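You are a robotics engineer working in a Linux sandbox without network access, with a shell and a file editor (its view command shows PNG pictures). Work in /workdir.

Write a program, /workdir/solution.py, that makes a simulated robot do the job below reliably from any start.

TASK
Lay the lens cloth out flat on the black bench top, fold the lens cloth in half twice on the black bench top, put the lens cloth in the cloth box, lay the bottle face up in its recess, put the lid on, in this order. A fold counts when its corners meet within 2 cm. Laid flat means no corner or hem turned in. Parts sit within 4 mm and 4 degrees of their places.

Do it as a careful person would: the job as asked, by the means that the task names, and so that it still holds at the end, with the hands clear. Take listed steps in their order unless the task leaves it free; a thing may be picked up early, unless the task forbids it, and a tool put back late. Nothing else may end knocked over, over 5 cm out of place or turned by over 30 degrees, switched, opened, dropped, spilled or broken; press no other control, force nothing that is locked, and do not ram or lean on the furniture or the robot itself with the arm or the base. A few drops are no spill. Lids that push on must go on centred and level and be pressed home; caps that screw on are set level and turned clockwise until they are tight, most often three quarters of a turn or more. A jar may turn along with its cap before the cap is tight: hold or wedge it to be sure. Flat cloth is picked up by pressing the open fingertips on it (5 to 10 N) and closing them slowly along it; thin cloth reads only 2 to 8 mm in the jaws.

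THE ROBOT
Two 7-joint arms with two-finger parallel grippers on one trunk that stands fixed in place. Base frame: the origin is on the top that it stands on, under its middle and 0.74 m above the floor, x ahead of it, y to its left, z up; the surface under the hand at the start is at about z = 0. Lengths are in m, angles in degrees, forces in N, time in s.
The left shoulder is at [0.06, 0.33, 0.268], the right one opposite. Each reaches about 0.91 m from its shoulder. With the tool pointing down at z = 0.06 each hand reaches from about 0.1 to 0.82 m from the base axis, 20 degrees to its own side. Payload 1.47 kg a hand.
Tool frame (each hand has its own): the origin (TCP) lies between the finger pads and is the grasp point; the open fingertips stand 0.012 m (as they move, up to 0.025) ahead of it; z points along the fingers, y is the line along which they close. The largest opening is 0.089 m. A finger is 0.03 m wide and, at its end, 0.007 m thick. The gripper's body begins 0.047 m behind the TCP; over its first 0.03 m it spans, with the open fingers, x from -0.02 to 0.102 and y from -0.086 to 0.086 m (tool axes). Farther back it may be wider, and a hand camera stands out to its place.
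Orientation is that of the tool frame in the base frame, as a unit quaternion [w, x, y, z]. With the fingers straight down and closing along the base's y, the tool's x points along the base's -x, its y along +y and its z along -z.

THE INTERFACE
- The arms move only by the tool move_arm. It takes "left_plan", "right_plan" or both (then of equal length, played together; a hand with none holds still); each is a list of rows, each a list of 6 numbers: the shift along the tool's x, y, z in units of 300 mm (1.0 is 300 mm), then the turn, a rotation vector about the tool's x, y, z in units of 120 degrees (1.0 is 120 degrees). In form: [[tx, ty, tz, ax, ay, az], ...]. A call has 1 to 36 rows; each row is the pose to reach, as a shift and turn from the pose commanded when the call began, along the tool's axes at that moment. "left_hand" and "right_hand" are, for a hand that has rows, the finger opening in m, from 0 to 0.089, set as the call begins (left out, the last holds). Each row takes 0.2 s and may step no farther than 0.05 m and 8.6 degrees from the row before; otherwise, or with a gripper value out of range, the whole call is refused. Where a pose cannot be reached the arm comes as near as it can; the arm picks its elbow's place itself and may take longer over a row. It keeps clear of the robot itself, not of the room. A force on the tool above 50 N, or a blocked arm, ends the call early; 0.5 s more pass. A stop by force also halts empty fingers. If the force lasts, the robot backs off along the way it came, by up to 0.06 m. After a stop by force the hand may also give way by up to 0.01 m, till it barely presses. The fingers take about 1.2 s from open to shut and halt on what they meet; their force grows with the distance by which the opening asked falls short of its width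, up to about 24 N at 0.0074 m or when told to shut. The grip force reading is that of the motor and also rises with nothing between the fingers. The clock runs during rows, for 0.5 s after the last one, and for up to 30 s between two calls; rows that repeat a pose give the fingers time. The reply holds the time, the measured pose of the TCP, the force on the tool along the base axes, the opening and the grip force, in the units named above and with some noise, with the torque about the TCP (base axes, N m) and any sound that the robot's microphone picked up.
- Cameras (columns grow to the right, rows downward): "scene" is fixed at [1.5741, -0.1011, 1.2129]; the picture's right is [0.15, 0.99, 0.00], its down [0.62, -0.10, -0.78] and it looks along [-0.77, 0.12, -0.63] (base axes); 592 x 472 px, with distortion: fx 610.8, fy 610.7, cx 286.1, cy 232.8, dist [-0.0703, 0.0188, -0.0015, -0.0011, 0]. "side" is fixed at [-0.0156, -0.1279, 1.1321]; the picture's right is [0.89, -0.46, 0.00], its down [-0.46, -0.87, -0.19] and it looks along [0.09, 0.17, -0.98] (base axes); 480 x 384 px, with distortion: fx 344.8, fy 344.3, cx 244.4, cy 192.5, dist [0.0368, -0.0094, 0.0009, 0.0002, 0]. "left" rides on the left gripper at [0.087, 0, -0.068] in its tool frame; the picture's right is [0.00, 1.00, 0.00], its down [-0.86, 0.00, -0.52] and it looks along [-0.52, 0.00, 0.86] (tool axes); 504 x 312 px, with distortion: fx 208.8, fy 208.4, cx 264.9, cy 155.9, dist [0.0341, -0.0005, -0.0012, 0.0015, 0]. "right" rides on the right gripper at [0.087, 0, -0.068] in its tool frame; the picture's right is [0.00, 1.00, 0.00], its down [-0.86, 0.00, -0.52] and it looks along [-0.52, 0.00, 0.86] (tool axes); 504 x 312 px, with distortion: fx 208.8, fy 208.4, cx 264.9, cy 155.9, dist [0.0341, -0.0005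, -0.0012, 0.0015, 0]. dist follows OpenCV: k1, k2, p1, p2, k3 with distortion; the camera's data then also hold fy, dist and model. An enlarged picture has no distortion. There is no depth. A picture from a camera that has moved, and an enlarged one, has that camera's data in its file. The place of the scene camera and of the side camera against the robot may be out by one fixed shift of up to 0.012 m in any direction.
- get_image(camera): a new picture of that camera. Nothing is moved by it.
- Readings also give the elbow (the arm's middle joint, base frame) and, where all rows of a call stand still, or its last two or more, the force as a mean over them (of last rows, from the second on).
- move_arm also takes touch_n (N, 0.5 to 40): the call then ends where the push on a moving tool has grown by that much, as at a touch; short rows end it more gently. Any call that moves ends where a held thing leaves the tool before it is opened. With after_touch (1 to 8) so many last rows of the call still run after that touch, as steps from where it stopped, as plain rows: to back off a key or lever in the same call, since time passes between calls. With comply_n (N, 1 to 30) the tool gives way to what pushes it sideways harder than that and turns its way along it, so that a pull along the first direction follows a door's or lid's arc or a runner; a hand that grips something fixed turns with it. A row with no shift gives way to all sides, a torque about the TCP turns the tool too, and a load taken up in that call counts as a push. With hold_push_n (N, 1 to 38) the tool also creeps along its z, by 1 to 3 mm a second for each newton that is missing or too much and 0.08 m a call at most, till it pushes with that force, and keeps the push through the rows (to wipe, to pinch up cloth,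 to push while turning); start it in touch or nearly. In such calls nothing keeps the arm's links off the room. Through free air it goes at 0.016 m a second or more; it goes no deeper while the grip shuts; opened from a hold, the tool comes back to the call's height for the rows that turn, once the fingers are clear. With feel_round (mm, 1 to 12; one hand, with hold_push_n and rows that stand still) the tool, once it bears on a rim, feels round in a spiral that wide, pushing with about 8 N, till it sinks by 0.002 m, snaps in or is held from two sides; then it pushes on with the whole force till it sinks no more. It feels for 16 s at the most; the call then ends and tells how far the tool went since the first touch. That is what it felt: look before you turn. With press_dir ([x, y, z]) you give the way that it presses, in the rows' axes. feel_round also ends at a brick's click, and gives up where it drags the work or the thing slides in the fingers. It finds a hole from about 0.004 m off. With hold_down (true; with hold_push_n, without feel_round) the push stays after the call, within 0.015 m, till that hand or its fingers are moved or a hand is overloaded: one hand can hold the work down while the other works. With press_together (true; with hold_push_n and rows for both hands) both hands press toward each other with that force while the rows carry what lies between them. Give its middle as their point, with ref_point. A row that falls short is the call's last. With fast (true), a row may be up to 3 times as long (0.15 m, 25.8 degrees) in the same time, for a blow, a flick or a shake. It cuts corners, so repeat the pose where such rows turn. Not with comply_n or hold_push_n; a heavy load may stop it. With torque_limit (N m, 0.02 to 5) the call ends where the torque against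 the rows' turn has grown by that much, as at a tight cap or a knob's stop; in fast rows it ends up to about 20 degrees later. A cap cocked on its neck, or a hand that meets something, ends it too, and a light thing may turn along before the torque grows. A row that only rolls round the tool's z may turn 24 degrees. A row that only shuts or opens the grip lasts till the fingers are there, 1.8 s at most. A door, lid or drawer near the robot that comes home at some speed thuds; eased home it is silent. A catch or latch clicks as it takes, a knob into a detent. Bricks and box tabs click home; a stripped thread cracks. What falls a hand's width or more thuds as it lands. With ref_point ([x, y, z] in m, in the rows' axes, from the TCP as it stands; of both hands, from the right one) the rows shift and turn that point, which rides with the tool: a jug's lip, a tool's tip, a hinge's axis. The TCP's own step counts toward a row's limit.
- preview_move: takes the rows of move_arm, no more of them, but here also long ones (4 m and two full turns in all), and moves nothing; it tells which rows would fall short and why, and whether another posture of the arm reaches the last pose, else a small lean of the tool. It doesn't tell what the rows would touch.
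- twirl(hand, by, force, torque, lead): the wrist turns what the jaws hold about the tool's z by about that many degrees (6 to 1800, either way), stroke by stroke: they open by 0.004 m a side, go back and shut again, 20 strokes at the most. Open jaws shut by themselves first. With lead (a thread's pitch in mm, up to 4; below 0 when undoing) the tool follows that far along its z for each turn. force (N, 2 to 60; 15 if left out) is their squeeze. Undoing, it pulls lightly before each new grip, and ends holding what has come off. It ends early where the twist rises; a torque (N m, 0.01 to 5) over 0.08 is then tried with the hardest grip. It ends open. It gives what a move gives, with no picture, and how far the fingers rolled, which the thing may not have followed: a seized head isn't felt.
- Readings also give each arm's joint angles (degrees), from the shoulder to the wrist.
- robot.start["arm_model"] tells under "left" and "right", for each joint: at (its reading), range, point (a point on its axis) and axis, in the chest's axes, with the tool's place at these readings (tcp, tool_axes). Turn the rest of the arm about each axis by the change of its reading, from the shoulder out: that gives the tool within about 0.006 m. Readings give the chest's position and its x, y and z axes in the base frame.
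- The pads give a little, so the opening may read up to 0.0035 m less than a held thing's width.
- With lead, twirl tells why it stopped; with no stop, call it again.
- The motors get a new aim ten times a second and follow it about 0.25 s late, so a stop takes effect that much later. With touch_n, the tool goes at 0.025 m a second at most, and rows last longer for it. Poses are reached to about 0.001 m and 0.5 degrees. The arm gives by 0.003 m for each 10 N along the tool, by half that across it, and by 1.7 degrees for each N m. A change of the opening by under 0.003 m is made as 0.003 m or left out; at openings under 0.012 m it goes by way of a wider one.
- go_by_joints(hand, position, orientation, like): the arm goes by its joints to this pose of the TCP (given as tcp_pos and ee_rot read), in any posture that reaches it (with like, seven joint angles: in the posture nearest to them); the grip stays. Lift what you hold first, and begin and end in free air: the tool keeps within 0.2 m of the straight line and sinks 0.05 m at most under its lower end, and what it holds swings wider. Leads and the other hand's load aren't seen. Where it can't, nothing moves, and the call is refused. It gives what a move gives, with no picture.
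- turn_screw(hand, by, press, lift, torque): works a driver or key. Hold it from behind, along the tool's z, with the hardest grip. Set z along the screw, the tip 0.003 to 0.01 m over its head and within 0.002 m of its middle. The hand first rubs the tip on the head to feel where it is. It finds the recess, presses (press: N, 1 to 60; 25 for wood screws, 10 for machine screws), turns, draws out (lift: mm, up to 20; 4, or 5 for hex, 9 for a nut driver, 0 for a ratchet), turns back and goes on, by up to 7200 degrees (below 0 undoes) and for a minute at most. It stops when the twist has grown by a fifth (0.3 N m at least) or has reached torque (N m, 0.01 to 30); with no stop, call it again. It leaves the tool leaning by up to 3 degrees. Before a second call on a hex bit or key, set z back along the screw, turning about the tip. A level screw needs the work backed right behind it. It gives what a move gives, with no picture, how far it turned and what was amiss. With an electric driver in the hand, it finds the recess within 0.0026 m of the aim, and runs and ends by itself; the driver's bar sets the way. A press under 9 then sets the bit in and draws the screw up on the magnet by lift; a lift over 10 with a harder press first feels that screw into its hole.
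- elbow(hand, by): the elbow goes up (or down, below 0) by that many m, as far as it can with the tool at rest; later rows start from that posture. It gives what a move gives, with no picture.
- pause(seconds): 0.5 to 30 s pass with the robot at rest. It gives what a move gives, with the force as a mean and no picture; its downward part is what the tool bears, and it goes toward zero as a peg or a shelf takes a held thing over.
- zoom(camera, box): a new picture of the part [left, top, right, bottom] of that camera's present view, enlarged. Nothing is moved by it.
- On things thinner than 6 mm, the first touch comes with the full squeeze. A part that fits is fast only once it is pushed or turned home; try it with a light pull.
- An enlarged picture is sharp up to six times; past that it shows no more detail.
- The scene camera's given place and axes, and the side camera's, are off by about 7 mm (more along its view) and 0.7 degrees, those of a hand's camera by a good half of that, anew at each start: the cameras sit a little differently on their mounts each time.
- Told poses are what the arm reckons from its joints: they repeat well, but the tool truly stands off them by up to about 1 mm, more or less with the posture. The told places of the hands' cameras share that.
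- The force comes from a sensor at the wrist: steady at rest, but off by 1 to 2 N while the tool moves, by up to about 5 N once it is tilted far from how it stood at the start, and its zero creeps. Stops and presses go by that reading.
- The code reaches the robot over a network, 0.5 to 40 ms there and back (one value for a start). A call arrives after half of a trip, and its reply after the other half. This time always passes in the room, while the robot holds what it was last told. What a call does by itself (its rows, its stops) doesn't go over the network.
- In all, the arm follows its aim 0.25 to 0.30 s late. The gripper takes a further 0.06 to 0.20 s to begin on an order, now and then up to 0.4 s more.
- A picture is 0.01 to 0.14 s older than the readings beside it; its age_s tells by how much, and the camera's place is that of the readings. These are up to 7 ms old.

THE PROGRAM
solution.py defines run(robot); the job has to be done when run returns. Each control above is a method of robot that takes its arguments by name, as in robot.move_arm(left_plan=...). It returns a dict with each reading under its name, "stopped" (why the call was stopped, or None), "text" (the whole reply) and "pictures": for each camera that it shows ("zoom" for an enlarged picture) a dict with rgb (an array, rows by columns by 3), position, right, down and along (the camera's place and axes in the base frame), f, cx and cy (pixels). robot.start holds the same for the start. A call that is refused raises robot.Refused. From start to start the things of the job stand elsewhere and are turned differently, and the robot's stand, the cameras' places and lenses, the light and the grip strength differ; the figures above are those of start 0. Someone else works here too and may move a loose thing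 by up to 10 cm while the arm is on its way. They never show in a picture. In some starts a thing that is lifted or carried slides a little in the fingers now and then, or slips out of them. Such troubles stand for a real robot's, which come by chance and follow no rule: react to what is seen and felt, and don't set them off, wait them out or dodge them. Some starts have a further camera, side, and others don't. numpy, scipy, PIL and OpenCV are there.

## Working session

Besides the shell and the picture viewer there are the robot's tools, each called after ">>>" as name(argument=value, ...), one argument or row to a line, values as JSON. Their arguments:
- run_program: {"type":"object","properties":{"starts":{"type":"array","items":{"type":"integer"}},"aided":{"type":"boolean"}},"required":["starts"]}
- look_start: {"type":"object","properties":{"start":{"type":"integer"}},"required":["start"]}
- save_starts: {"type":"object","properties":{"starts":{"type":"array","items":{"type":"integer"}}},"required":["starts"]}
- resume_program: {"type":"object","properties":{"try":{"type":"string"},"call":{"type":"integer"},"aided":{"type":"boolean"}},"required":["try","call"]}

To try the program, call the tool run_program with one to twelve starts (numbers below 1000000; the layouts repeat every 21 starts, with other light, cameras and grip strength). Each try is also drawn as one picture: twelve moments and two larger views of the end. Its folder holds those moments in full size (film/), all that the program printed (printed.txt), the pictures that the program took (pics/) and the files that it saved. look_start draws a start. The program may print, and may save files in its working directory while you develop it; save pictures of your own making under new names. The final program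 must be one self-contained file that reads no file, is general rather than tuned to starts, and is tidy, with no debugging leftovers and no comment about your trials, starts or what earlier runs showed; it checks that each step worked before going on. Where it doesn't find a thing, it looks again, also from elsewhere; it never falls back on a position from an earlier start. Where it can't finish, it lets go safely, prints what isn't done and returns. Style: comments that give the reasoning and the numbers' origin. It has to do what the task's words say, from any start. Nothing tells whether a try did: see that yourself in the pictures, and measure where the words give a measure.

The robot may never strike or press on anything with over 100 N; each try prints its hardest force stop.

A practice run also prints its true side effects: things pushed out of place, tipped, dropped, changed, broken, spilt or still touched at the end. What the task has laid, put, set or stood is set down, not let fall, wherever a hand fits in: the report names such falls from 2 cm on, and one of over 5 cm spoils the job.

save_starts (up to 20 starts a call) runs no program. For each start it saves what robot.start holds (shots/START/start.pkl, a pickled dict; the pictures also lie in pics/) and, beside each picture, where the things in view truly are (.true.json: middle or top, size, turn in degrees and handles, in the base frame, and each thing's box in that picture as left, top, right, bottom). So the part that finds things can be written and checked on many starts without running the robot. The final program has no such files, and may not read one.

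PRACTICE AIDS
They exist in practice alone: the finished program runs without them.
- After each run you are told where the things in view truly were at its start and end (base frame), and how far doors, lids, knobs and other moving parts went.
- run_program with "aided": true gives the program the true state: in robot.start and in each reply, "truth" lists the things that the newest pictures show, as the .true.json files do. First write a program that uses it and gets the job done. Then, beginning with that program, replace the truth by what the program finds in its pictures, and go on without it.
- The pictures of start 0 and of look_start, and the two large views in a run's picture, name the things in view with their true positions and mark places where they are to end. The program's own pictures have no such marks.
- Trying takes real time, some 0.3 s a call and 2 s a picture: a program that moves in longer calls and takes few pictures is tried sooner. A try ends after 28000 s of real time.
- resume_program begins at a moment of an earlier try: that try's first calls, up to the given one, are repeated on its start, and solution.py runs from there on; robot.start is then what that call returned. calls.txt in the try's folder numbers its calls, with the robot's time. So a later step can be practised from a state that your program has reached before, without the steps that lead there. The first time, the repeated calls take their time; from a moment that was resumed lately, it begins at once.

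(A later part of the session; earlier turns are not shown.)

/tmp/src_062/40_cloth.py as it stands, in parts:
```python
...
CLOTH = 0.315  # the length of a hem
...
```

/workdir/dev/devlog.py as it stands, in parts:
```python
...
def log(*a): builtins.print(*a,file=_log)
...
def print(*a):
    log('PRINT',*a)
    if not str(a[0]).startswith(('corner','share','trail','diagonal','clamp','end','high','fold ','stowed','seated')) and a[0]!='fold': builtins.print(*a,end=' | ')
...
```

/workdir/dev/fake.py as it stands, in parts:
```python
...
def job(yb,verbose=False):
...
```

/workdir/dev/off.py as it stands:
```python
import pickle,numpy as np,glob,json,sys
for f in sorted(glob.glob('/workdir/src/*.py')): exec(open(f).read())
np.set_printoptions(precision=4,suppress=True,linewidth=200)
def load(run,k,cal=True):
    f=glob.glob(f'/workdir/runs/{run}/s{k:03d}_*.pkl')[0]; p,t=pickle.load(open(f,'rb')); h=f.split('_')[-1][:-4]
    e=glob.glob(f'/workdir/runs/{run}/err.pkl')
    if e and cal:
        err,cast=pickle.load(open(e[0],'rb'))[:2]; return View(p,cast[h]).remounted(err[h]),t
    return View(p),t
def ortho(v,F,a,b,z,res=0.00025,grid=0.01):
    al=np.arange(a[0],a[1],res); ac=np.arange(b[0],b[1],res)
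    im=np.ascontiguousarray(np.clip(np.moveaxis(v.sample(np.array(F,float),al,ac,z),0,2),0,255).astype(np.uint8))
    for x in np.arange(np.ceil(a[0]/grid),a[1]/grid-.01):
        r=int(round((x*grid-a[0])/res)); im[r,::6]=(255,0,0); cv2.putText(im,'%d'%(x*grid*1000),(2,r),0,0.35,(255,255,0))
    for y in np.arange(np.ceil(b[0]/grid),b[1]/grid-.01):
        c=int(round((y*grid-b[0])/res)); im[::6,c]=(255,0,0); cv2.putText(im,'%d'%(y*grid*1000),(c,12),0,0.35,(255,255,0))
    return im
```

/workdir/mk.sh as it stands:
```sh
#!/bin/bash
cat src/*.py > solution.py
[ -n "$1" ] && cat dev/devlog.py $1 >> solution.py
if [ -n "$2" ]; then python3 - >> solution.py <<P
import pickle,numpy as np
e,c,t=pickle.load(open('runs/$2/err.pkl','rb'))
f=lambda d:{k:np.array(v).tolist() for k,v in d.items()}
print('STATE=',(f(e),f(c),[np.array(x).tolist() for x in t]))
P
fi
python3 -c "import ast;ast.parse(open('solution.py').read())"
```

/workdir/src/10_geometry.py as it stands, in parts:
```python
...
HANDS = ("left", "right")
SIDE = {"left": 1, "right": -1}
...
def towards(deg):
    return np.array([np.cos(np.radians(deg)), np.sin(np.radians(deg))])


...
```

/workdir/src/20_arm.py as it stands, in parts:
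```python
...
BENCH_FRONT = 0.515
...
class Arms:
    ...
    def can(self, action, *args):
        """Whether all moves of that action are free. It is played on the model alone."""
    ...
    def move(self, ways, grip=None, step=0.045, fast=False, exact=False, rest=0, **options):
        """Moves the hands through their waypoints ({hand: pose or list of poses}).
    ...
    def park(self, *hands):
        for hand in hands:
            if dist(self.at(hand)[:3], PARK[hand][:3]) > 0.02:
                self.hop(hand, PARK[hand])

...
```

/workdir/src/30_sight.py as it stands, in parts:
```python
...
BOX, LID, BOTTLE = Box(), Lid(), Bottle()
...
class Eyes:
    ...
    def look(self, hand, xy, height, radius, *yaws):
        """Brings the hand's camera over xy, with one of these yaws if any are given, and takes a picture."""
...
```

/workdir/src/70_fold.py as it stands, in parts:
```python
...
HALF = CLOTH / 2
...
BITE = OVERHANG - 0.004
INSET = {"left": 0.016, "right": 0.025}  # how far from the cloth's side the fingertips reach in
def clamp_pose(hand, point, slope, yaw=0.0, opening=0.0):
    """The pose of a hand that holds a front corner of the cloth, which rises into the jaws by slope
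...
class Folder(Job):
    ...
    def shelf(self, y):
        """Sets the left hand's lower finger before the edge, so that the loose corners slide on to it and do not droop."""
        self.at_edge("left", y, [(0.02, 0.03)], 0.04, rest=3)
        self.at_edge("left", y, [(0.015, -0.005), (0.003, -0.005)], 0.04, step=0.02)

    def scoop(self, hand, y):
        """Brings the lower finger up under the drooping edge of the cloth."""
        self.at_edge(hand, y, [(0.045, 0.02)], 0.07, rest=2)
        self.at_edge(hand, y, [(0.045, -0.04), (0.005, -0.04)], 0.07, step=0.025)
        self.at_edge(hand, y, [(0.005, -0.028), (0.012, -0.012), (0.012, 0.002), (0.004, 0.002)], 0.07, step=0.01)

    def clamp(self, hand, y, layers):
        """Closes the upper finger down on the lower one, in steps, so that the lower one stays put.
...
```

```bash
cd /workdir && cat src/70_fold.py src/80_run.py; cat dev/full.py dev/devlog.py dev/t11.py
```

```text
# ------------------------------------------------------------------ folding
HALF = CLOTH / 2
BOX_FLOOR = 0.004
OVERHANG = 0.032     # so much of the folded cloth juts over the bench's edge to be taken by its faces
ASKEW = 55           # the fingers come at a corner by so many degrees from the side: only so can they lie level
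BITE = OVERHANG - 0.004
INSET = {"left": 0.016, "right": 0.025}  # how far from the cloth's side the fingertips reach in


def clamp_pose(hand, point, slope, yaw=0.0, opening=0.0):
    """The pose of a hand that holds a front corner of the cloth, which rises into the jaws by slope
    degrees. The point is that corner of the lower fingertip which lies deepest under the cloth."""
    side = SIDE[hand]
    upright = rotation(pose((0, 0), 0, side * (ASKEW - 90), 90 * towards(side * ASKEW)))
    rot = Rot.from_euler("yz", [-slope, yaw], degrees=True) * upright
    length = TIPS_DOWN - 0.055 + np.sqrt(0.055 ** 2 - (opening / 2 - 0.0085) ** 2)  # the fingers swing on links
    return pose_of(point - rot.apply([-0.015, -side * opening / 2, length]), rot)


class Folder(Job):
    """A pinch from above gets the top layer only. So once the cloth is folded, it is slid over the
    bench's edge, and all layers are clamped there by their faces."""

    def at_edge(self, hand, y, stops, opening, **options):
        """Moves the lower fingertip through these stops (beyond the bench's edge, above its top)."""
        way = [clamp_pose(hand, np.array([BENCH_FRONT + out, y, z]), 10, 0, opening) for out, z in stops]
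        if dist(self.arms.at(hand)[:3], way[0][:3]) > 0.12:
            self.arms.hop(hand, self.arms.arm[hand].eased(raised(way[0], 0.11)))
        self.arms.move({hand: way}, grip=opening, exact=True, **options)

    def shelf(self, y):
        """Sets the left hand's lower finger before the edge, so that the loose corners slide on to it and do not droop."""
        self.at_edge("left", y, [(0.02, 0.03)], 0.04, rest=3)
        self.at_edge("left", y, [(0.015, -0.005), (0.003, -0.005)], 0.04, step=0.02)

    def scoop(self, hand, y):
        """Brings the lower finger up under the drooping edge of the cloth."""
        self.at_edge(hand, y, [(0.045, 0.02)], 0.07, rest=2)
        self.at_edge(hand, y, [(0.045, -0.04), (0.005, -0.04)], 0.07, step=0.025)
        self.at_edge(hand, y, [(0.005, -0.028), (0.012, -0.012), (0.012, 0.002), (0.004, 0.002)], 0.07, step=0.01)

    def clamp(self, hand, y, layers):
        """Closes the upper finger down on the lower one, in steps, so that the lower one stays put.
        If it misses a layer, the cloth is scooped up again."""
        for attempt in range(3):
            if attempt:
                self.at_edge(hand, y, [(0.004, 0.002)], 0.04)
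                self.at_edge(hand, y, [(0.045, 0.002)], 0.04, step=0.015)
                self.scoop(hand, y)
            for opening in (0.055, 0.04, 0.03, 0.016, 0.0):
                if opening < self.arms.opening(hand) + 0.002:
                    self.at_edge(hand, y, [(0.004, 0.002)], opening, rest=1 if opening else 3)
            print("clamp", hand, self.arms.opening(hand))
            # each layer adds some 0.9 mm, give or take half of that; far more is a bunch
            if self.arms.rehearsing or 0.0004 + 0.0007 * layers < self.arms.opening(hand) < 0.008:
                return
        raise Trouble("not all layers are in the fingers")

    def unclamp(self, hands, outward):
        arms = self.arms
        arms.grip(hands, 0.016)
        arms.move({h: [shifted(raised(arms.at(h), arms.at(h)[2] + up), out * outward) for out, up in ((0.035, 0.02), (0.035, 0.08))]
                   for h in hands}, step=0.015)

    def first_fold(self, frame):
        """Pinches both ends of the middle line and lifts it, so that the halves hang side by side with
        their hems level, and lays them down together."""
        arms = self.arms
        line = wrap(frame[2], 90)
        middle = frame[:2] + 0.003 * towards(line + 90)  # the half that comes to lie on top gains twice as much
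        spots = {h: (middle + (HALF - 0.02) * SIDE[h] * towards(line), line) for h in HANDS}
        self.park()
        for h in ("right", "left"):
            arms.hop(h, raised(arms.grasp_pose(h, *spots[h]), 0.12))
        if not self.pinch(spots, 0.04):
            raise Slip("the cloth could not be pinched")
        half = dist(arms.at("left")[:2], arms.at("right")[:2]) / 2

        def pair(along, z):
            return {h: pose((BENCH_FRONT - 0.012 - HALF + half * SIDE[h], self.lane - along), z) for h in HANDS}

        arms.rise(HANDS, HALF + 0.04, step=0.02)
        arms.move(pair(-HALF / 2 - 0.05, HALF + 0.03), step=0.02, rest=3)
        course = [(-HALF / 2 - 0.015, HALF - 0.01), (HALF / 2 - 0.075, 0.05), (HALF / 2 - 0.015, 0.034)]
        arms.move({h: [pair(along, z)[h] for along, z in course] for h in HANDS}, step=0.025)
        arms.grip(HANDS, 0.014)  # opened wider, the inner fingers would push the top layer along
        arms.move({h: [pair(HALF / 2 - 0.005, z)[h] for z in (0.06, 0.14)] for h in HANDS}, step=0.02)

    def second_fold(self, frame):
        """Clamps the front end, trails the cloth on to the bench so that its other end lies at the front,
        and lays the held end on that."""
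        arms = self.arms
        hems, _, _, crease = corners_of(np.r_[frame[:2], wrap(frame[2], 180)], CLOTH, HALF)
        lane = hems[1] - HALF / 2
        self.park()
        self.shelf(hems[1] - INSET["left"])
        # pressed next to the crease, both layers move as one
        self.press("right", pose(crease + [-0.045, 0.042], 0), 0.06, 4)
        arms.move({"right": shifted(arms.at("right"), [BENCH_FRONT + OVERHANG - hems[0], 0])}, step=0.005, exact=True, hold_push_n=4)
        arms.rise(["right"], 0.12)
        self.clamp("left", hems[1] - INSET["left"], 2)
        self.scoop("right", hems[1] - HALF + INSET["right"])
        self.clamp("right", hems[1] - HALF + INSET["right"], 2)

        def go(*stops, y=lane, yaw=0.0, **options):
            arms.move({h: [clamp_pose(h, np.r_[(x, y) + (HALF / 2 - INSET[h]) * towards(yaw + 90 * SIDE[h]), z], slope, yaw)
                           for x, z, slope in stops] for h in HANDS}, exact=True, **options)

        edge, hang = BENCH_FRONT, CLOTH - BITE
        go((edge - 0.005, 0.04, 35), (edge - 0.03, 0.1, 60), (edge - 0.05, 0.18, 80), (edge - 0.03, hang + 0.03, 90), step=0.025)
        go((edge + 0.02, hang + 0.02, 90), step=0.015, rest=2)
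        go((edge + 0.02, hang - 0.02, 90), (edge - 0.10, 0.19, 90), (edge - 0.16, 0.17, 84), step=0.025)
        for back in (0.196, 0.216, 0.236, 0.256):
            go((edge - back, 0.16, 80), step=0.02, rest=1)
            points = Outline(self.eyes.snap("right", np.array([edge - 0.07, lane, 0]), 0.12)).points
            if points[:, 0].max() < edge - 0.002:
                break
        end = points[(np.abs(points[:, 1] - lane) < 0.055) & (points[:, 0] > points[:, 0].max() - 0.03)]
        slope, x = np.polyfit(end[:, 1] - lane, end[:, 0], 1)
        sides = points[np.abs(points[:, 0] - x + 0.04) < 0.01, 1]
        y, yaw = (sides.min() + sides.max()) / 2, -np.degrees(np.arctan(slope))
        print("end", np.array([x, y, yaw, np.ptp(sides)]))
        # In the box the upper layers will fall back along the diagonal; they get half of that as a head start.
        go((x - 0.13, 0.125, 80), (x - 0.055, 0.05, 50), (x - BITE - 0.002, 0.02, 40), y=y + 0.007, yaw=yaw, step=0.02)
        self.unclamp(HANDS, towards(yaw))

    def stow(self, frame):
        """Clamps the four loose corners, so that the folded cloth hangs by its diagonal, and trails it into the box."""
        arms = self.arms
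        box = self.porter.locate(BOX, "left").frame
        self.park()
        y = max(corners_of(frame, HALF, HALF), key=sum)[1]
        self.shelf(y - INSET["left"])
        # Folded twice it is stiff enough to be pushed by its back, which keeps the layers together.
        q = pose((frame[0] - HALF / 2 - 0.035, frame[1]), 0.04, 0)
        arms.hop("right", raised(q, 0.12))
        arms.move({"right": raised(q, 0.03)}, grip=0.08, rest=2)
        arms.move({"right": raised(q, 0.005)}, exact=True, touch_n=3)
        q = raised(arms.at("right"), arms.at("right")[2] + 0.001)
        arms.move({"right": [q, np.r_[BENCH_FRONT + OVERHANG - HALF - 0.005, q[1:]]]}, step=0.008, exact=True)
        self.clamp("left", y - INSET["left"], 4)
        back = shifted(arms.at("right"), [-0.01, 0])
        arms.move({"right": [back, raised(back, 0.12)]})
        arms.park("right")
        corner, diagonal = np.array([BENCH_FRONT + OVERHANG, y]), HALF * np.sqrt(2)
        hang = diagonal - 0.03
        # the clamp is a little off the diagonal, so the trail is too
        middle, way = box[:2] + (COMPARTMENT + 0.007) * towards(box[2]) - 0.009 * towards(box[2] + 90), box[2] + 50

        def over(along, z, tilt=0.0):
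            return tip_pose(middle + along * towards(way), z + BOX_FLOOR, way - 90, tilt * towards(way))

        arms.move({"left": [tip_pose(corner - back * towards(45), z, ASKEW - 90, tilt * towards(ASKEW))
                            for back, z, tilt in ((0.04, 0.04, 55), (0.09, 0.12, 20), (0.14, hang + 0.02, 0), (0.14, hang + 0.08, 0))]}, step=0.02)
        arms.move({"left": over(-0.06, hang + 0.08)}, step=0.02, rest=2)
        with arms.working_on(BOX):
            arms.move({"left": over(-0.115, hang + 0.015)}, step=0.015, rest=1)
            arms.move({"left": [over(-0.10, hang - 0.01), over(0.03, 0.06, 15), over(diagonal / 2 - 0.037, 0.025, 20)]}, step=0.015)
            arms.grip(["left"], 0.016)
            arms.move({"left": [over(diagonal / 2 - 0.027, z, 20) for z in (0.06, 0.12)]}, step=0.015)

    def check_fold(self, outline, length, width):
        """The frame of a well folded cloth of that size. Layers that miss each other make the outline
        too large, and corners that are turned in leave a gap."""
        fit = outline.fit(length, width)
        print("fold", fit.frame, round(fit.stray, 4), (fit.gaps * 1000).round(), (fit.excess * 1000).round())
        if max(fit.stray, *fit.gaps, *fit.excess) > 0.0135 or fit.excess.min() < -0.02:
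            raise Trouble("the fold is not neat")
        return fit.frame

    def see_fold(self, length):
        """The frame of the cloth, folded to that length, once all of it lies on the bench."""
        place = np.array([BENCH_FRONT - 0.015 - length / 2, self.lane])
        outline = self.see_cloth(place, 0.42)
        if outline.points[:, 0].max() > BENCH_FRONT + 0.002:
            self.draw(outline, np.array([min(place[0] - length / 2 - outline.points[:, 0].min(), -0.01), 0]))
            outline = self.see_cloth(place, 0.42)
        frame = self.check_fold(outline, length, HALF)
        if abs(wrap(frame[2], 90 if length == HALF else 180)) > 10:
            raise Trouble("the fold does not face the bench's edge")
        return frame

    def from_fold(self, length, step):
        """Checks the fold and does the next step. A mishap at the edge mostly leaves the fold as it was."""
        for _ in range(3):
            frame = self.see_fold(length)
            try:
                return step(frame)
            except Trouble as trouble:
                print(f"taking up the folded cloth: {trouble}")
                self.recover()
        raise Trouble("the folded cloth could not be taken up")

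    def see_stowed(self):
        box = self.porter.locate(BOX, "left").frame
        middle = box[:2] + COMPARTMENT * towards(box[2])
        frame = self.check_fold(Outline(self.eyes.look("left", middle, 0.36, 0.16, box[2]), BOX_FLOOR + 0.006), HALF, HALF)
        print("stowed", frame[:2] - middle)
        if dist(frame[:2], middle) > 0.03:
            raise Trouble("the cloth is not in its compartment")

    def pack_cloth(self):
        for _ in range(5):
            frame = self.flatten()
            try:
                self.first_fold(frame)
                self.from_fold(CLOTH, self.second_fold)
                self.from_fold(HALF, self.stow)
                return self.see_stowed()
            except Trouble as trouble:
                print(f"folding the cloth: {trouble}")
                self.recover()
        raise Trouble("the cloth would not fold")

    def pack_bottle(self):
        self.porter.install(BOTTLE, self.place)
        del self.things[BOTTLE]

    def close_box(self):
        self.porter.install(LID, self.place - [0, 0.02])


def run(robot):
    job = Folder(robot)
    steps = [("finding the things", job.survey), ("making room", job.make_room),
             ("laying out, folding and packing the cloth", job.pack_cloth),
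             ("packing the bottle", job.pack_bottle), ("putting the lid on", job.close_box)]
    for done, (_, step) in enumerate(steps):
        try:
            step()
        except (Trouble, robot.Refused) as trouble:
            print(f"Stopped, as {trouble}. Not done: {'; '.join(name for name, _ in steps[done:])}.")
            break
    job.recover()
CAP=1300
def instrument(J):
    r=J.arms.robot
    watch(J,['unfurl','spread','tend','knead','tease','draw','take_stock','first_fold','second_fold','stow','pack_bottle','close_box'])
    f0=J.check_fold
    def chk(*a):
        if 'lens cloth' in r.truth:
            c=TC(r); D=np.linalg.norm(c[:,None]-c[None],axis=2)
            m=np.sort(D,axis=1)[:,1].max() if a[1]>0.2 else D.max()
            print('TRUE miss %.3f'%m); log(c)
        return f0(*a)
    J.check_fold=chk
def main(r):
    J=Folder(r); J.survey(); instrument(J)
    J.make_room(); save(J)
    J.pack_cloth(); J.pack_bottle(); J.close_box(); J.recover()
    print('DONE',r.n,r.t)
# ---- development only
import time, pickle, builtins
np.set_printoptions(precision=3, suppress=True, linewidth=200)
_log=open('log.txt','w',buffering=1)
def log(*a): builtins.print(*a,file=_log)
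CAP=1e9
class Spy:
    def __init__(s,robot):
        s._r=robot; s.start=dict(robot.start); s.Refused=robot.Refused; s.t0=time.time(); s.n=0; s.truth={}; s.k=0; s.t=0
        if 'arm_model' not in s.start:
            s.start['arm_model']=ARM_MODEL
        s._truth(s.start)
    def _truth(s,r):
        for t in r.get('truth') or []:
            if 'centre' in t: s.truth[t['name']]=t
    def __getattr__(s,name):
        def call(**kw):
            if s.t>CAP: raise SystemError('cap')
            r=getattr(s._r,name)(**kw); s.n+=1; s._truth(r); s.t=r.get('time',s.t)
            hs=[h for h in HANDS if h+'_plan' in kw or kw.get('hand')==h]
            log('[#%d %.0fs real %.0f] %s'%(s.n,s.t,time.time()-s.t0,name),{k:(len(v) if k.endswith('plan') else v) for k,v in kw.items() if k not in('position','orientation','like','hand')})
            if name!='preview_move':
              for h in hs:
                w,x,y,z=r[h+'_ee_rot']
                log('    ',h,pose_of(r[h+'_tcp_pos'],Rot.from_quat([x,y,z,w])),'F',r[h+'_force'],'w',r[h+'_gripper_width'],r[h+'_grip_force'],'j',[int(x) for x in r[h+'_joint angles']])
            extra=[l for l in r['text'].split('\n') if not l.startswith(('time:','left_','right_','chest','left joints allow','right joints allow','stops so far','hardest press'))]
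            if extra and hs: log('   !!',extra)
            if name=='zoom': s.keep(kw['camera'],r['pictures']['zoom'])
            return r
        return call
    def cloth(s):
        t=s.truth.get('lens cloth')
        if t: log('   cloth',t['own_corners'],t['lies_open'],'top',t['top_z'])
        return t
    def keep(s,name,pic,marks=(),z=0.):
        t=s.cloth(); im=pic['rgb'].copy()
        if t:
            for i,u in enumerate(project(pic,t['own_corners'])):
                if np.abs(u).max()<3000:
                    cv2.putText(im,str(i),(int(u[0])+3,int(u[1])),0,0.6,(255,0,0),2); cv2.circle(im,(int(u[0]),int(u[1])),2,(255,0,0),-1)
        for m in marks:
            u=project(pic,[m[0],m[1],z]); cv2.circle(im,(int(u[0]),int(u[1])),5,(0,0,255),2)
        s.k=s.n
        cv2.imwrite('s%03d_%s.png'%(s.k,name),im[:,:,::-1])
        pickle.dump((pic,dict(s.truth)),open('s%03d_%s.pkl'%(s.k,name),'wb'))
ARM_MODEL= {'left': {'at': [69.17, -42.2, -40.83, 129.87, -26.18, 85.11, -141.07], 'range': [[-175.0, 175.0], [-116.0, 118.0], [-175.0, 175.0], [-3.0, 181.0], [-175.0, 175.0], [-95.0, 178.0], [-175.0, 175.0]], 'point': [[0.06, 0.33, 0.0], [0.06, 0.33, 0.0], [-0.01, 0.514, 0.2171], [0.0326, 0.4987, 0.2438], [0.3241, 0.3071, 0.284], [0.3241, 0.3071, 0.284], [0.3833, 0.2593, 0.1871]], 'axis': [[0.0, 0.0, -1.0], [0.9347, 0.3555, 0.0], [0.2388, -0.6278, -0.7408], [0.535, 0.7217, -0.4392], [-0.7751, 0.6262, 0.0848], [0.6285, 0.7778, 0.0004], [-0.0006, -0.0001, 1.0]], 'slides': [False, False, False, False, False, False, False], 'tcp': [0.3833, 0.2593, 0.0373], 'tool_axes': [[-1.0, 0.0002, -0.0006], [0.0002, 1.0, 0.0001], [0.0006, 0.0001, -1.0]]}, 'right': {'at': [50.14, -17.7, -12.27, 114.66, -3.75, 82.61, -141.08], 'range': [[-175.0, 175.0], [-116.0, 118.0], [-175.0, 175.0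], [-3.0, 181.0], [-175.0, 175.0], [-95.0, 178.0], [-175.0, 175.0]], 'point': [[0.06, -0.33, 0.0], [0.06, -0.33, 0.0], [0.0029, -0.3984, 0.2792], [0.0428, -0.368, 0.2948], [0.318, -0.1524, 0.3278], [0.318, -0.1524, 0.3278], [0.3772, -0.1046, 0.2308]], 'axis': [[0.0, 0.0, 1.0], [-0.7676, 0.641, 0.0], [-0.1948, -0.2333, 0.9527], [-0.6202, 0.7817, 0.0646], [0.7718, 0.6229, -0.1276], [-0.6281, 0.7781, -0.0003], [0.001, 0.0004, -1.0]], 'slides': [False, False, False, False, False, False, False], 'tcp': [0.3774, -0.1045, 0.081], 'tool_axes': [[-1.0, 0.0002, -0.001], [0.0002, 1.0, 0.0004], [0.001, 0.0004, -1.0]]}}

def project(pic,X):
    d=(np.asarray(X,float)-pic['position'])@np.array([pic['right'],pic['down'],pic['along']]).T
    z=np.maximum(d[...,2],1e-6)
    return np.stack([pic['cx']+pic['f']*d[...,0]/z,pic['cy']+pic['f']*d[...,1]/z],-1)
def run(robot):
    try: main(Spy(robot))
    except Exception as e:
        import traceback; log(traceback.format_exc()); builtins.print('EXC',repr(e)[:100])
def print(*a):
    log('PRINT',*a)
    if not str(a[0]).startswith(('corner','share','trail','diagonal','clamp','end','high','fold ','stowed','seated')) and a[0]!='fold': builtins.print(*a,end=' | ')
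def save(J): pickle.dump((J.eyes.error,J.eyes.cast,(J.things[BOX],J.things[LID],J.things[BOTTLE],J.place)),open('err.pkl','wb'))
def resume(r):
    J=Folder(r); e,c,t=STATE
    J.eyes.error={k:np.array(v) for k,v in e.items()}; J.eyes.cast={k:np.array(v) for k,v in c.items()}
    J.things[BOX],J.things[LID],J.things[BOTTLE],J.place=[np.array(x) for x in t]; save(J)
    return J
def watch(J,names):
    r=J.arms.robot
    for n in names:
        def w(n=n,f=getattr(J,n)):
            def g(*a,**k):
                if not J.arms.rehearsing: log('BEGIN',n,r.n); builtins.print('%s#%d'%(n,r.n),end=' ')
                return f(*a,**k)
            return g
        setattr(J,n,w())
    f0=J.see_cloth
    def see(*a,**k):
        o=f0(*a,**k); t=r.truth.get('lens cloth')
        if t: log('STATE',r.n,t['lies_open'])
        return o
    J.see_cloth=see
def TC(r): return np.array(r.truth['lens cloth']['own_corners'])
def side(r,p,rad=0.14,tag=None):
    pic=r.start['pictures']['scene'] if 'scene' in r.start['pictures'] else r.get_image(camera='scene')['pictures']['scene']
    u=project(pic,p); d=pic['f']*rad/dist(pic['position'],p)
    r.zoom(camera='scene',box=[int(u[0]-d),int(u[1]-d),int(u[0]+d),int(u[1]+d)])
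def stack(r,tag):
    c=TC(r); print(tag,'#%d'%r.n,(c*1000).round().astype(int).tolist(),'top',r.truth['lens cloth']['top_z'])
exec(open('/workdir/dev/fake.py').read())
class O:
    def __init__(s,v):
        r=corners_of(np.array([XE,LANE,0]),0.16,0.16); s.points=np.vstack([np.linspace(r[i-1],r[i],100) for i in range(4)])
Outline=O; Job=Folder; Fake.n=0
print=lambda *a:None
import builtins
for yb,XE in product((-0.17,-0.07,0.03,0.08,0.13,0.18),(0.42,0.44)):
    J=job(yb); J.place[0]=0.3475; J.eyes.snap=lambda *a:None; LANE=J.lane; J.arms.rehearsing=True
    J.things[LID]=np.array([0.385,min(J.place[1]-0.345,J.lane-0.287),0])
    J.porter.locate=lambda t,h: Sight(J.things[t],0,0)
    for n,f in (('first_fold',np.r_[J.place,0]),('second_fold',np.array([0.345,LANE,0])),('stow',np.array([0.415,LANE,0]))):
        try: J.park(); getattr(J,n)(f)
        except Trouble as t: builtins.print(yb,XE,n,where(t))
    if XE==0.42:
      for th,mid in ((BOTTLE,J.place),(LID,J.place-[0,0.02])):
        J.things[th]=f=np.r_[mid,th.seat[1]]; goal=np.array([0.305+th.seat[0],yb+0.35,th.seat[1]]); J.park()
        builtins.print(yb,th.name,J.porter.carry('left',th,Sight(f,0,None),[goal])); del J.things[th]
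```

```bash
cd /workdir && cat dev/fake.py | head -60; ./mk.sh; cat > dev/t42.py <<'E'
exec(open('/workdir/dev/fake.py').read())
Job=Folder
for yb in (-0.17,-0.07,0.03,0.18):
    J=job(yb); J.place[0]=0.3475; J.arms.rehearsing=True
    lane=J.lane; arms=J.arms
    J.things[LID]=np.array([0.385,min(J.place[1]-0.345,J.lane-0.287),0])
    def go(*stops, y=lane, yaw=0.0, **options):
        arms.move({h: [clamp_pose(h, np.r_[(x, y) + (HALF / 2 - INSET[h]) * towards(yaw + 90 * SIDE[h]), z], slope, yaw)
                           for x, z, slope in stops] for h in HANDS}, exact=True, **options)
    J.park(); J.shelf(lane+HALF/2-0.016); J.clamp('left',lane+HALF/2-0.016,2); J.scoop('right',lane-HALF/2+0.025); J.clamp('right',lane-HALF/2+0.025,2)
    edge, hang = BENCH_FRONT, CLOTH - BITE
    go((edge - 0.005, 0.04, 35), (edge - 0.03, 0.1, 60), (edge - 0.05, 0.18, 80), (edge - 0.03, hang + 0.03, 90), step=0.025)
    go((edge + 0.02, hang + 0.02, 90), step=0.015, rest=2)
    go((edge + 0.02, hang - 0.02, 90), (edge - 0.10, 0.19, 90), (edge - 0.16, 0.17, 84), step=0.025)
    go((edge-0.196,0.16,80))
    print(yb,lane)
    for z,sl in ((0.16,80),(0.16,70),(0.16,60),(0.14,80),(0.14,70),(0.18,80),(0.16,90)):
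        print(z,sl,[ (b,arms.can(go,(edge-b,z,sl))) for b in (0.216,0.236,0.256)])
E
python3 dev/t42.py
```

```text
exec(open('/workdir/dev/off.py').read())
class Fake:
    class Refused(Exception): pass
    def __init__(s,start=5,verbose=True):
        s.start=pickle.load(open(f'/workdir/shots/{start}/start.pkl','rb')); s.v=verbose
        ch=np.array(s.start['chest position']); s.arm={h:Arm(h,s.start['arm_model'][h],ch) for h in HANDS}
        s.j={h:np.array(s.start[h+'_joint angles'],float) for h in HANDS}; s.w={h:0.089 for h in HANDS}
    def reply(s):
        r=dict(stopped=None,text='')
        for h in HANDS:
            p,R=s.arm[h].forward(s.j[h])[:2]; x,y,z,w=Rot.from_matrix(R).as_quat()
            r.update({h+'_tcp_pos':p,h+'_ee_rot':[w,x,y,z],h+'_joint angles':s.j[h],h+'_gripper_width':max(s.w[h],0.002),h+'_grip_force':20*(s.w[h]<0.003),h+'_mean force':[0,0,0],h+'_force':[0,0,0]})
        return r
    def get_image(s,camera): return s.start
    def go_by_joints(s,hand,like,**k): s.j[hand]=np.array(like); return s.reply()
    def elbow(s,hand,by):
        arm=s.arm[hand]; j=s.j[hand]; p,R=arm.forward(j)[:2]; q=pose_of(p,Rot.from_matrix(R))
        for _ in range(60):
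            tcp,rot,pts,ax=arm.forward(j); n=np.linalg.svd(np.vstack([np.cross(ax,tcp-pts).T,ax.T]))[2][-1]
            c=[arm.follow(j+d*n,q) for d in (-3,3)]; z=[arm.forward(x)[2][3][2] for x in c]
            if max(z)<=pts[3][2]: break
            j=c[int(np.argmax(z))]
        s.j[hand]=j; return s.reply()
    def move_arm(s,**k):
        for h in HANDS:
            if h+'_plan' in k:
                p,R=s.arm[h].forward(s.j[h])[:2]; R=Rot.from_matrix(R)
                for row in k[h+'_plan']:
                    q=pose_of(p+R.apply(np.array(row[:3])*0.3),R*Rot.from_rotvec(np.array(row[3:])*120,degrees=True)); s.j[h]=s.arm[h].follow(s.j[h],q)
                s.w[h]=k.get(h+'_hand',s.w[h])
                if s.v and len(k[h+'_plan'])>3: print('  ',h,q.round(2),s.j[h].round().astype(int),'room %.3f'%s.arm[h].room(s.j[h]))
        return s.reply()
def job(yb,verbose=False):
    J=Job(Fake(verbose=verbose)); J.park(); J.things.update({BOX:np.array([0.305,yb+0.35,0])})
    J.place=np.array([0.3425,min(0.0,yb+0.35-0.3025)])
    def take(hand,tip,bites=None):
        A=J.arms; yaw=J._closing_yaw(hand,tip.xy,tip.inward); A.hop(hand,A.view_pose(hand,tip.xy,0.21,[yaw]))
        xy=tip.xy+0.016*towards(tip.inward); J.pinch({hand:(xy,yaw)},0.04); print('   take',hand,A.at(hand).round(2)); return tip
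    J.take=take
    return J

def layout(s):
    T={}
    for f in glob.glob(f'/workdir/shots/{s}/pics/*.true.json'):
        for t in json.load(open(f))['things']:
            if 'centre' in t: T[t['name']]=t
    l=T['box lid']; b=T['cleaner bottle']
    return T['cloth box']['centre'][1]-0.35,np.r_[l['centre'][:2],l['yaw']+90],np.r_[b['centre'][:2],b['yaw']]
def where(t):
    import traceback; return str(t)+' '+str([(f.name,f.lineno) for f in traceback.extract_tb(t.__traceback__)][1:4])
def why(A,h,j):
    arm=A.arm[h]; b=arm.balls(j)
    d=dict(wall=(b[:,0]-WALL_X-b[:,3]),pole=np.hypot(b[:,0],b[:,1])-POLE_RADIUS-b[:,3])
    o={k:(round(v.min(),3),int(v.argmin())) for k,v in d.items()}; o['col']=round(gap_between(b[:4],b[-7:]),3); o['cam']=round(b[-1,2]-b[-1,3],3); o['all']=round(A.room(h,j),3); o['gap']=round(A.gap({h:j}),3)
    return {k:(tuple(map(float,v)) if isinstance(v,tuple) else float(v)) for k,v in o.items()}
clamp left 0.089
clamp right 0.089
-0.17 -0.10250000000000002
0.16 80 [(0.216, True), (0.236, True), (0.256, False)]
0.16 70 [(0.216, True), (0.236, True), (0.256, True)]
0.16 60 [(0.216, True), (0.236, True), (0.256, True)]
0.14 80 [(0.216, True), (0.236, True), (0.256, False)]
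0.14 70 [(0.216, True), (0.236, True), (0.256, True)]
0.18 80 [(0.216, True), (0.236, False), (0.256, False)]
0.16 90 [(0.216, False), (0.236, False), (0.256, False)]
clamp left 0.089
clamp right 0.089
-0.07 -0.06
0.16 80 [(0.216, True), (0.236, True), (0.256, False)]
0.16 70 [(0.216, True), (0.236, True), (0.256, True)]
0.16 60 [(0.216, True), (0.236, True), (0.256, True)]
0.14 80 [(0.216, True), (0.236, True), (0.256, False)]
0.14 70 [(0.216, True), (0.236, True), (0.256, True)]
0.18 80 [(0.216, True), (0.236, False), (0.256, False)]
0.16 90 [(0.216, False), (0.236, False), (0.256, False)]
clamp left 0.089
clamp right 0.089
0.03 -0.06
0.16 80 [(0.216, True), (0.236, True), (0.256, False)]
0.16 70 [(0.216, True), (0.236, True), (0.256, True)]
0.16 60 [(0.216, True), (0.236, True), (0.256, True)]
0.14 80 [(0.216, True), (0.236, True), (0.256, False)]
0.14 70 [(0.216, True), (0.236, True), (0.256, True)]
0.18 80 [(0.216, True), (0.236, False), (0.256, False)]
0.16 90 [(0.216, False), (0.236, False), (0.256, False)]
clamp left 0.089
clamp right 0.089
0.18 -0.06
0.16 80 [(0.216, True), (0.236, True), (0.256, False)]
0.16 70 [(0.216, True), (0.236, True), (0.256, True)]
0.16 60 [(0.216, True), (0.236, True), (0.256, True)]
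0.14 80 [(0.216, True), (0.236, True), (0.256, False)]
0.14 70 [(0.216, True), (0.236, True), (0.256, True)]
0.18 80 [(0.216, True), (0.236, False), (0.256, False)]
0.16 90 [(0.216, False), (0.236, False), (0.256, False)]
```

```bash
cd /workdir && python3 - <<'E'
p='src/70_fold.py'; s=open(p).read()
s=s.replace("""        for back in (0.196, 0.216, 0.236, 0.256):
            go((edge - back, 0.16, 80), step=0.02, rest=1)
""","""        for back, slope in ((0.196, 80), (0.216, 77), (0.236, 74), (0.256, 70)):  # until the far end is on the bench
            go((edge - back, 0.16, slope), step=0.02, rest=1)
""")
open(p,'w').write(s)
E
./mk.sh; python3 dev/t11.py; cat dev/t32.py dev/t40.py dev/t30.py; cat dev/off.py
```

```text
-0.17 bottle True
-0.17 lid True
-0.07 bottle True
-0.07 lid True
0.03 bottle True
0.03 lid True
0.08 bottle True
0.08 lid True
0.13 bottle True
0.13 lid True
0.18 bottle True
0.18 lid True
exec(open('/workdir/dev/off.py').read())
import re
for run in sys.argv[1:]:
    L=open(f'runs/{run}/log.txt').read().split('\n'); st=[int(l.split()[1]) for l in L if l.startswith('STATE')]
    for l in L:
        if l.startswith('BEGIN first_fold'):
            k=int(l.split()[2]); ks=[x for x in st if x>=k][:3]
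            for i,kk in enumerate(ks):
                v,t=load(run,kk); c=np.array(t['lens cloth']['own_corners'])
                if i==0: o=sorted(range(4),key=lambda j:(c[j,0]<c[:,0].mean(),c[j,1]<c[:,1].mean())); ref=c[o].mean(axis=0)*[1,1,0]
                print(run,kk,'FL FR NL NR' if i==0 else '           ',((c[o]-(ref if i==0 else c[o[1]]*[1,1,0]))*1000).round().astype(int).tolist())
import glob,re,sys
rows=[]
for d in sorted(glob.glob('runs/%s_start*'%sys.argv[1])):
    L=open(d+'/log.txt').read().split('\n'); st=''; m=None
    for l in L:
        if l.startswith('BEGIN') and l.split()[1] in('first_fold','second_fold','stow'): st=l.split()[1][:3]
        if l.startswith('PRINT TRUE'): m=float(l.split()[-1])
        if l.startswith('PRINT fold ') and m:
            v=[float(x) for x in re.findall(r'-?\d+\.?\d*',l)]
            rows.append((st,m,d[5:],'stray %2d gap %2d excess %3d..%3d yaw %3d'%(v[3]*1e3,max(v[4:8]),min(v[8:12]),max(v[8:12]),(v[2]+45)%90-45))); m=None
for r in sorted(rows): print(*r)
import re,sys
for s in sys.argv[2:]:
    print('==',s); out=[]
    for l in open(f'runs/{sys.argv[1]}_start{s}/log.txt'):
        if l.startswith('STATE'): out.append('\n#%s %s'%tuple(l.split()[1:3]))
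        elif l.startswith('PRINT share'):
            v=re.findall(r'-?\d+\.?\d*',l); out.append('s%s str%d g%s e%s'%(v[0],float(v[1])*1e3,','.join(x.rstrip('.') for x in v[2:6]),','.join(x.rstrip('.') for x in v[6:])) if float(v[0])>0.75 else 's'+v[0])
        elif l.startswith('BEGIN'): out.append(l.split()[1])
        elif l.startswith('PRINT'): out.append(re.sub(r'\s+',' ',l[6:70]))
    print(' '.join(out))
import pickle,numpy as np,glob,json,sys
for f in sorted(glob.glob('/workdir/src/*.py')): exec(open(f).read())
np.set_printoptions(precision=4,suppress=True,linewidth=200)
def load(run,k,cal=True):
    f=glob.glob(f'/workdir/runs/{run}/s{k:03d}_*.pkl')[0]; p,t=pickle.load(open(f,'rb')); h=f.split('_')[-1][:-4]
    e=glob.glob(f'/workdir/runs/{run}/err.pkl')
    if e and cal:
        err,cast=pickle.load(open(e[0],'rb'))[:2]; return View(p,cast[h]).remounted(err[h]),t
    return View(p),t
def ortho(v,F,a,b,z,res=0.00025,grid=0.01):
    al=np.arange(a[0],a[1],res); ac=np.arange(b[0],b[1],res)
    im=np.ascontiguousarray(np.clip(np.moveaxis(v.sample(np.array(F,float),al,ac,z),0,2),0,255).astype(np.uint8))
    for x in np.arange(np.ceil(a[0]/grid),a[1]/grid-.01):
        r=int(round((x*grid-a[0])/res)); im[r,::6]=(255,0,0); cv2.putText(im,'%d'%(x*grid*1000),(2,r),0,0.35,(255,255,0))
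    for y in np.arange(np.ceil(b[0]/grid),b[1]/grid-.01):
        c=int(round((y*grid-b[0])/res)); im[::6,c]=(255,0,0); cv2.putText(im,'%d'%(y*grid*1000),(c,12),0,0.35,(255,255,0))
    return im
```

```bash
cd /workdir && python3 - <<'E'
p='dev/full.py'; s=open(p).read()
s=s.replace("CAP=1300","CAP=1700")
s=s.replace("""            print('TRUE miss %.3f'%m); log(c)
""","""            print('TRUE miss %.3f'%m); log(c)
            if m<0.04 and c[:,1].mean()<J.things[BOX][1]-0.12:
                for p in ([c[c[:,0].argmax()],c[c[:,0].argmin()]] if a[1]>0.2 else [c.mean(axis=0)]):
                    try: J.eyes.look('right',p[:2],0.2,0.05,-45,0,-90); log('CLOSE',r.n)
                    except Trouble: pass
""")
open(p,'w').write(s)
E
./mk.sh dev/full.py
```

```text
(no output)
```

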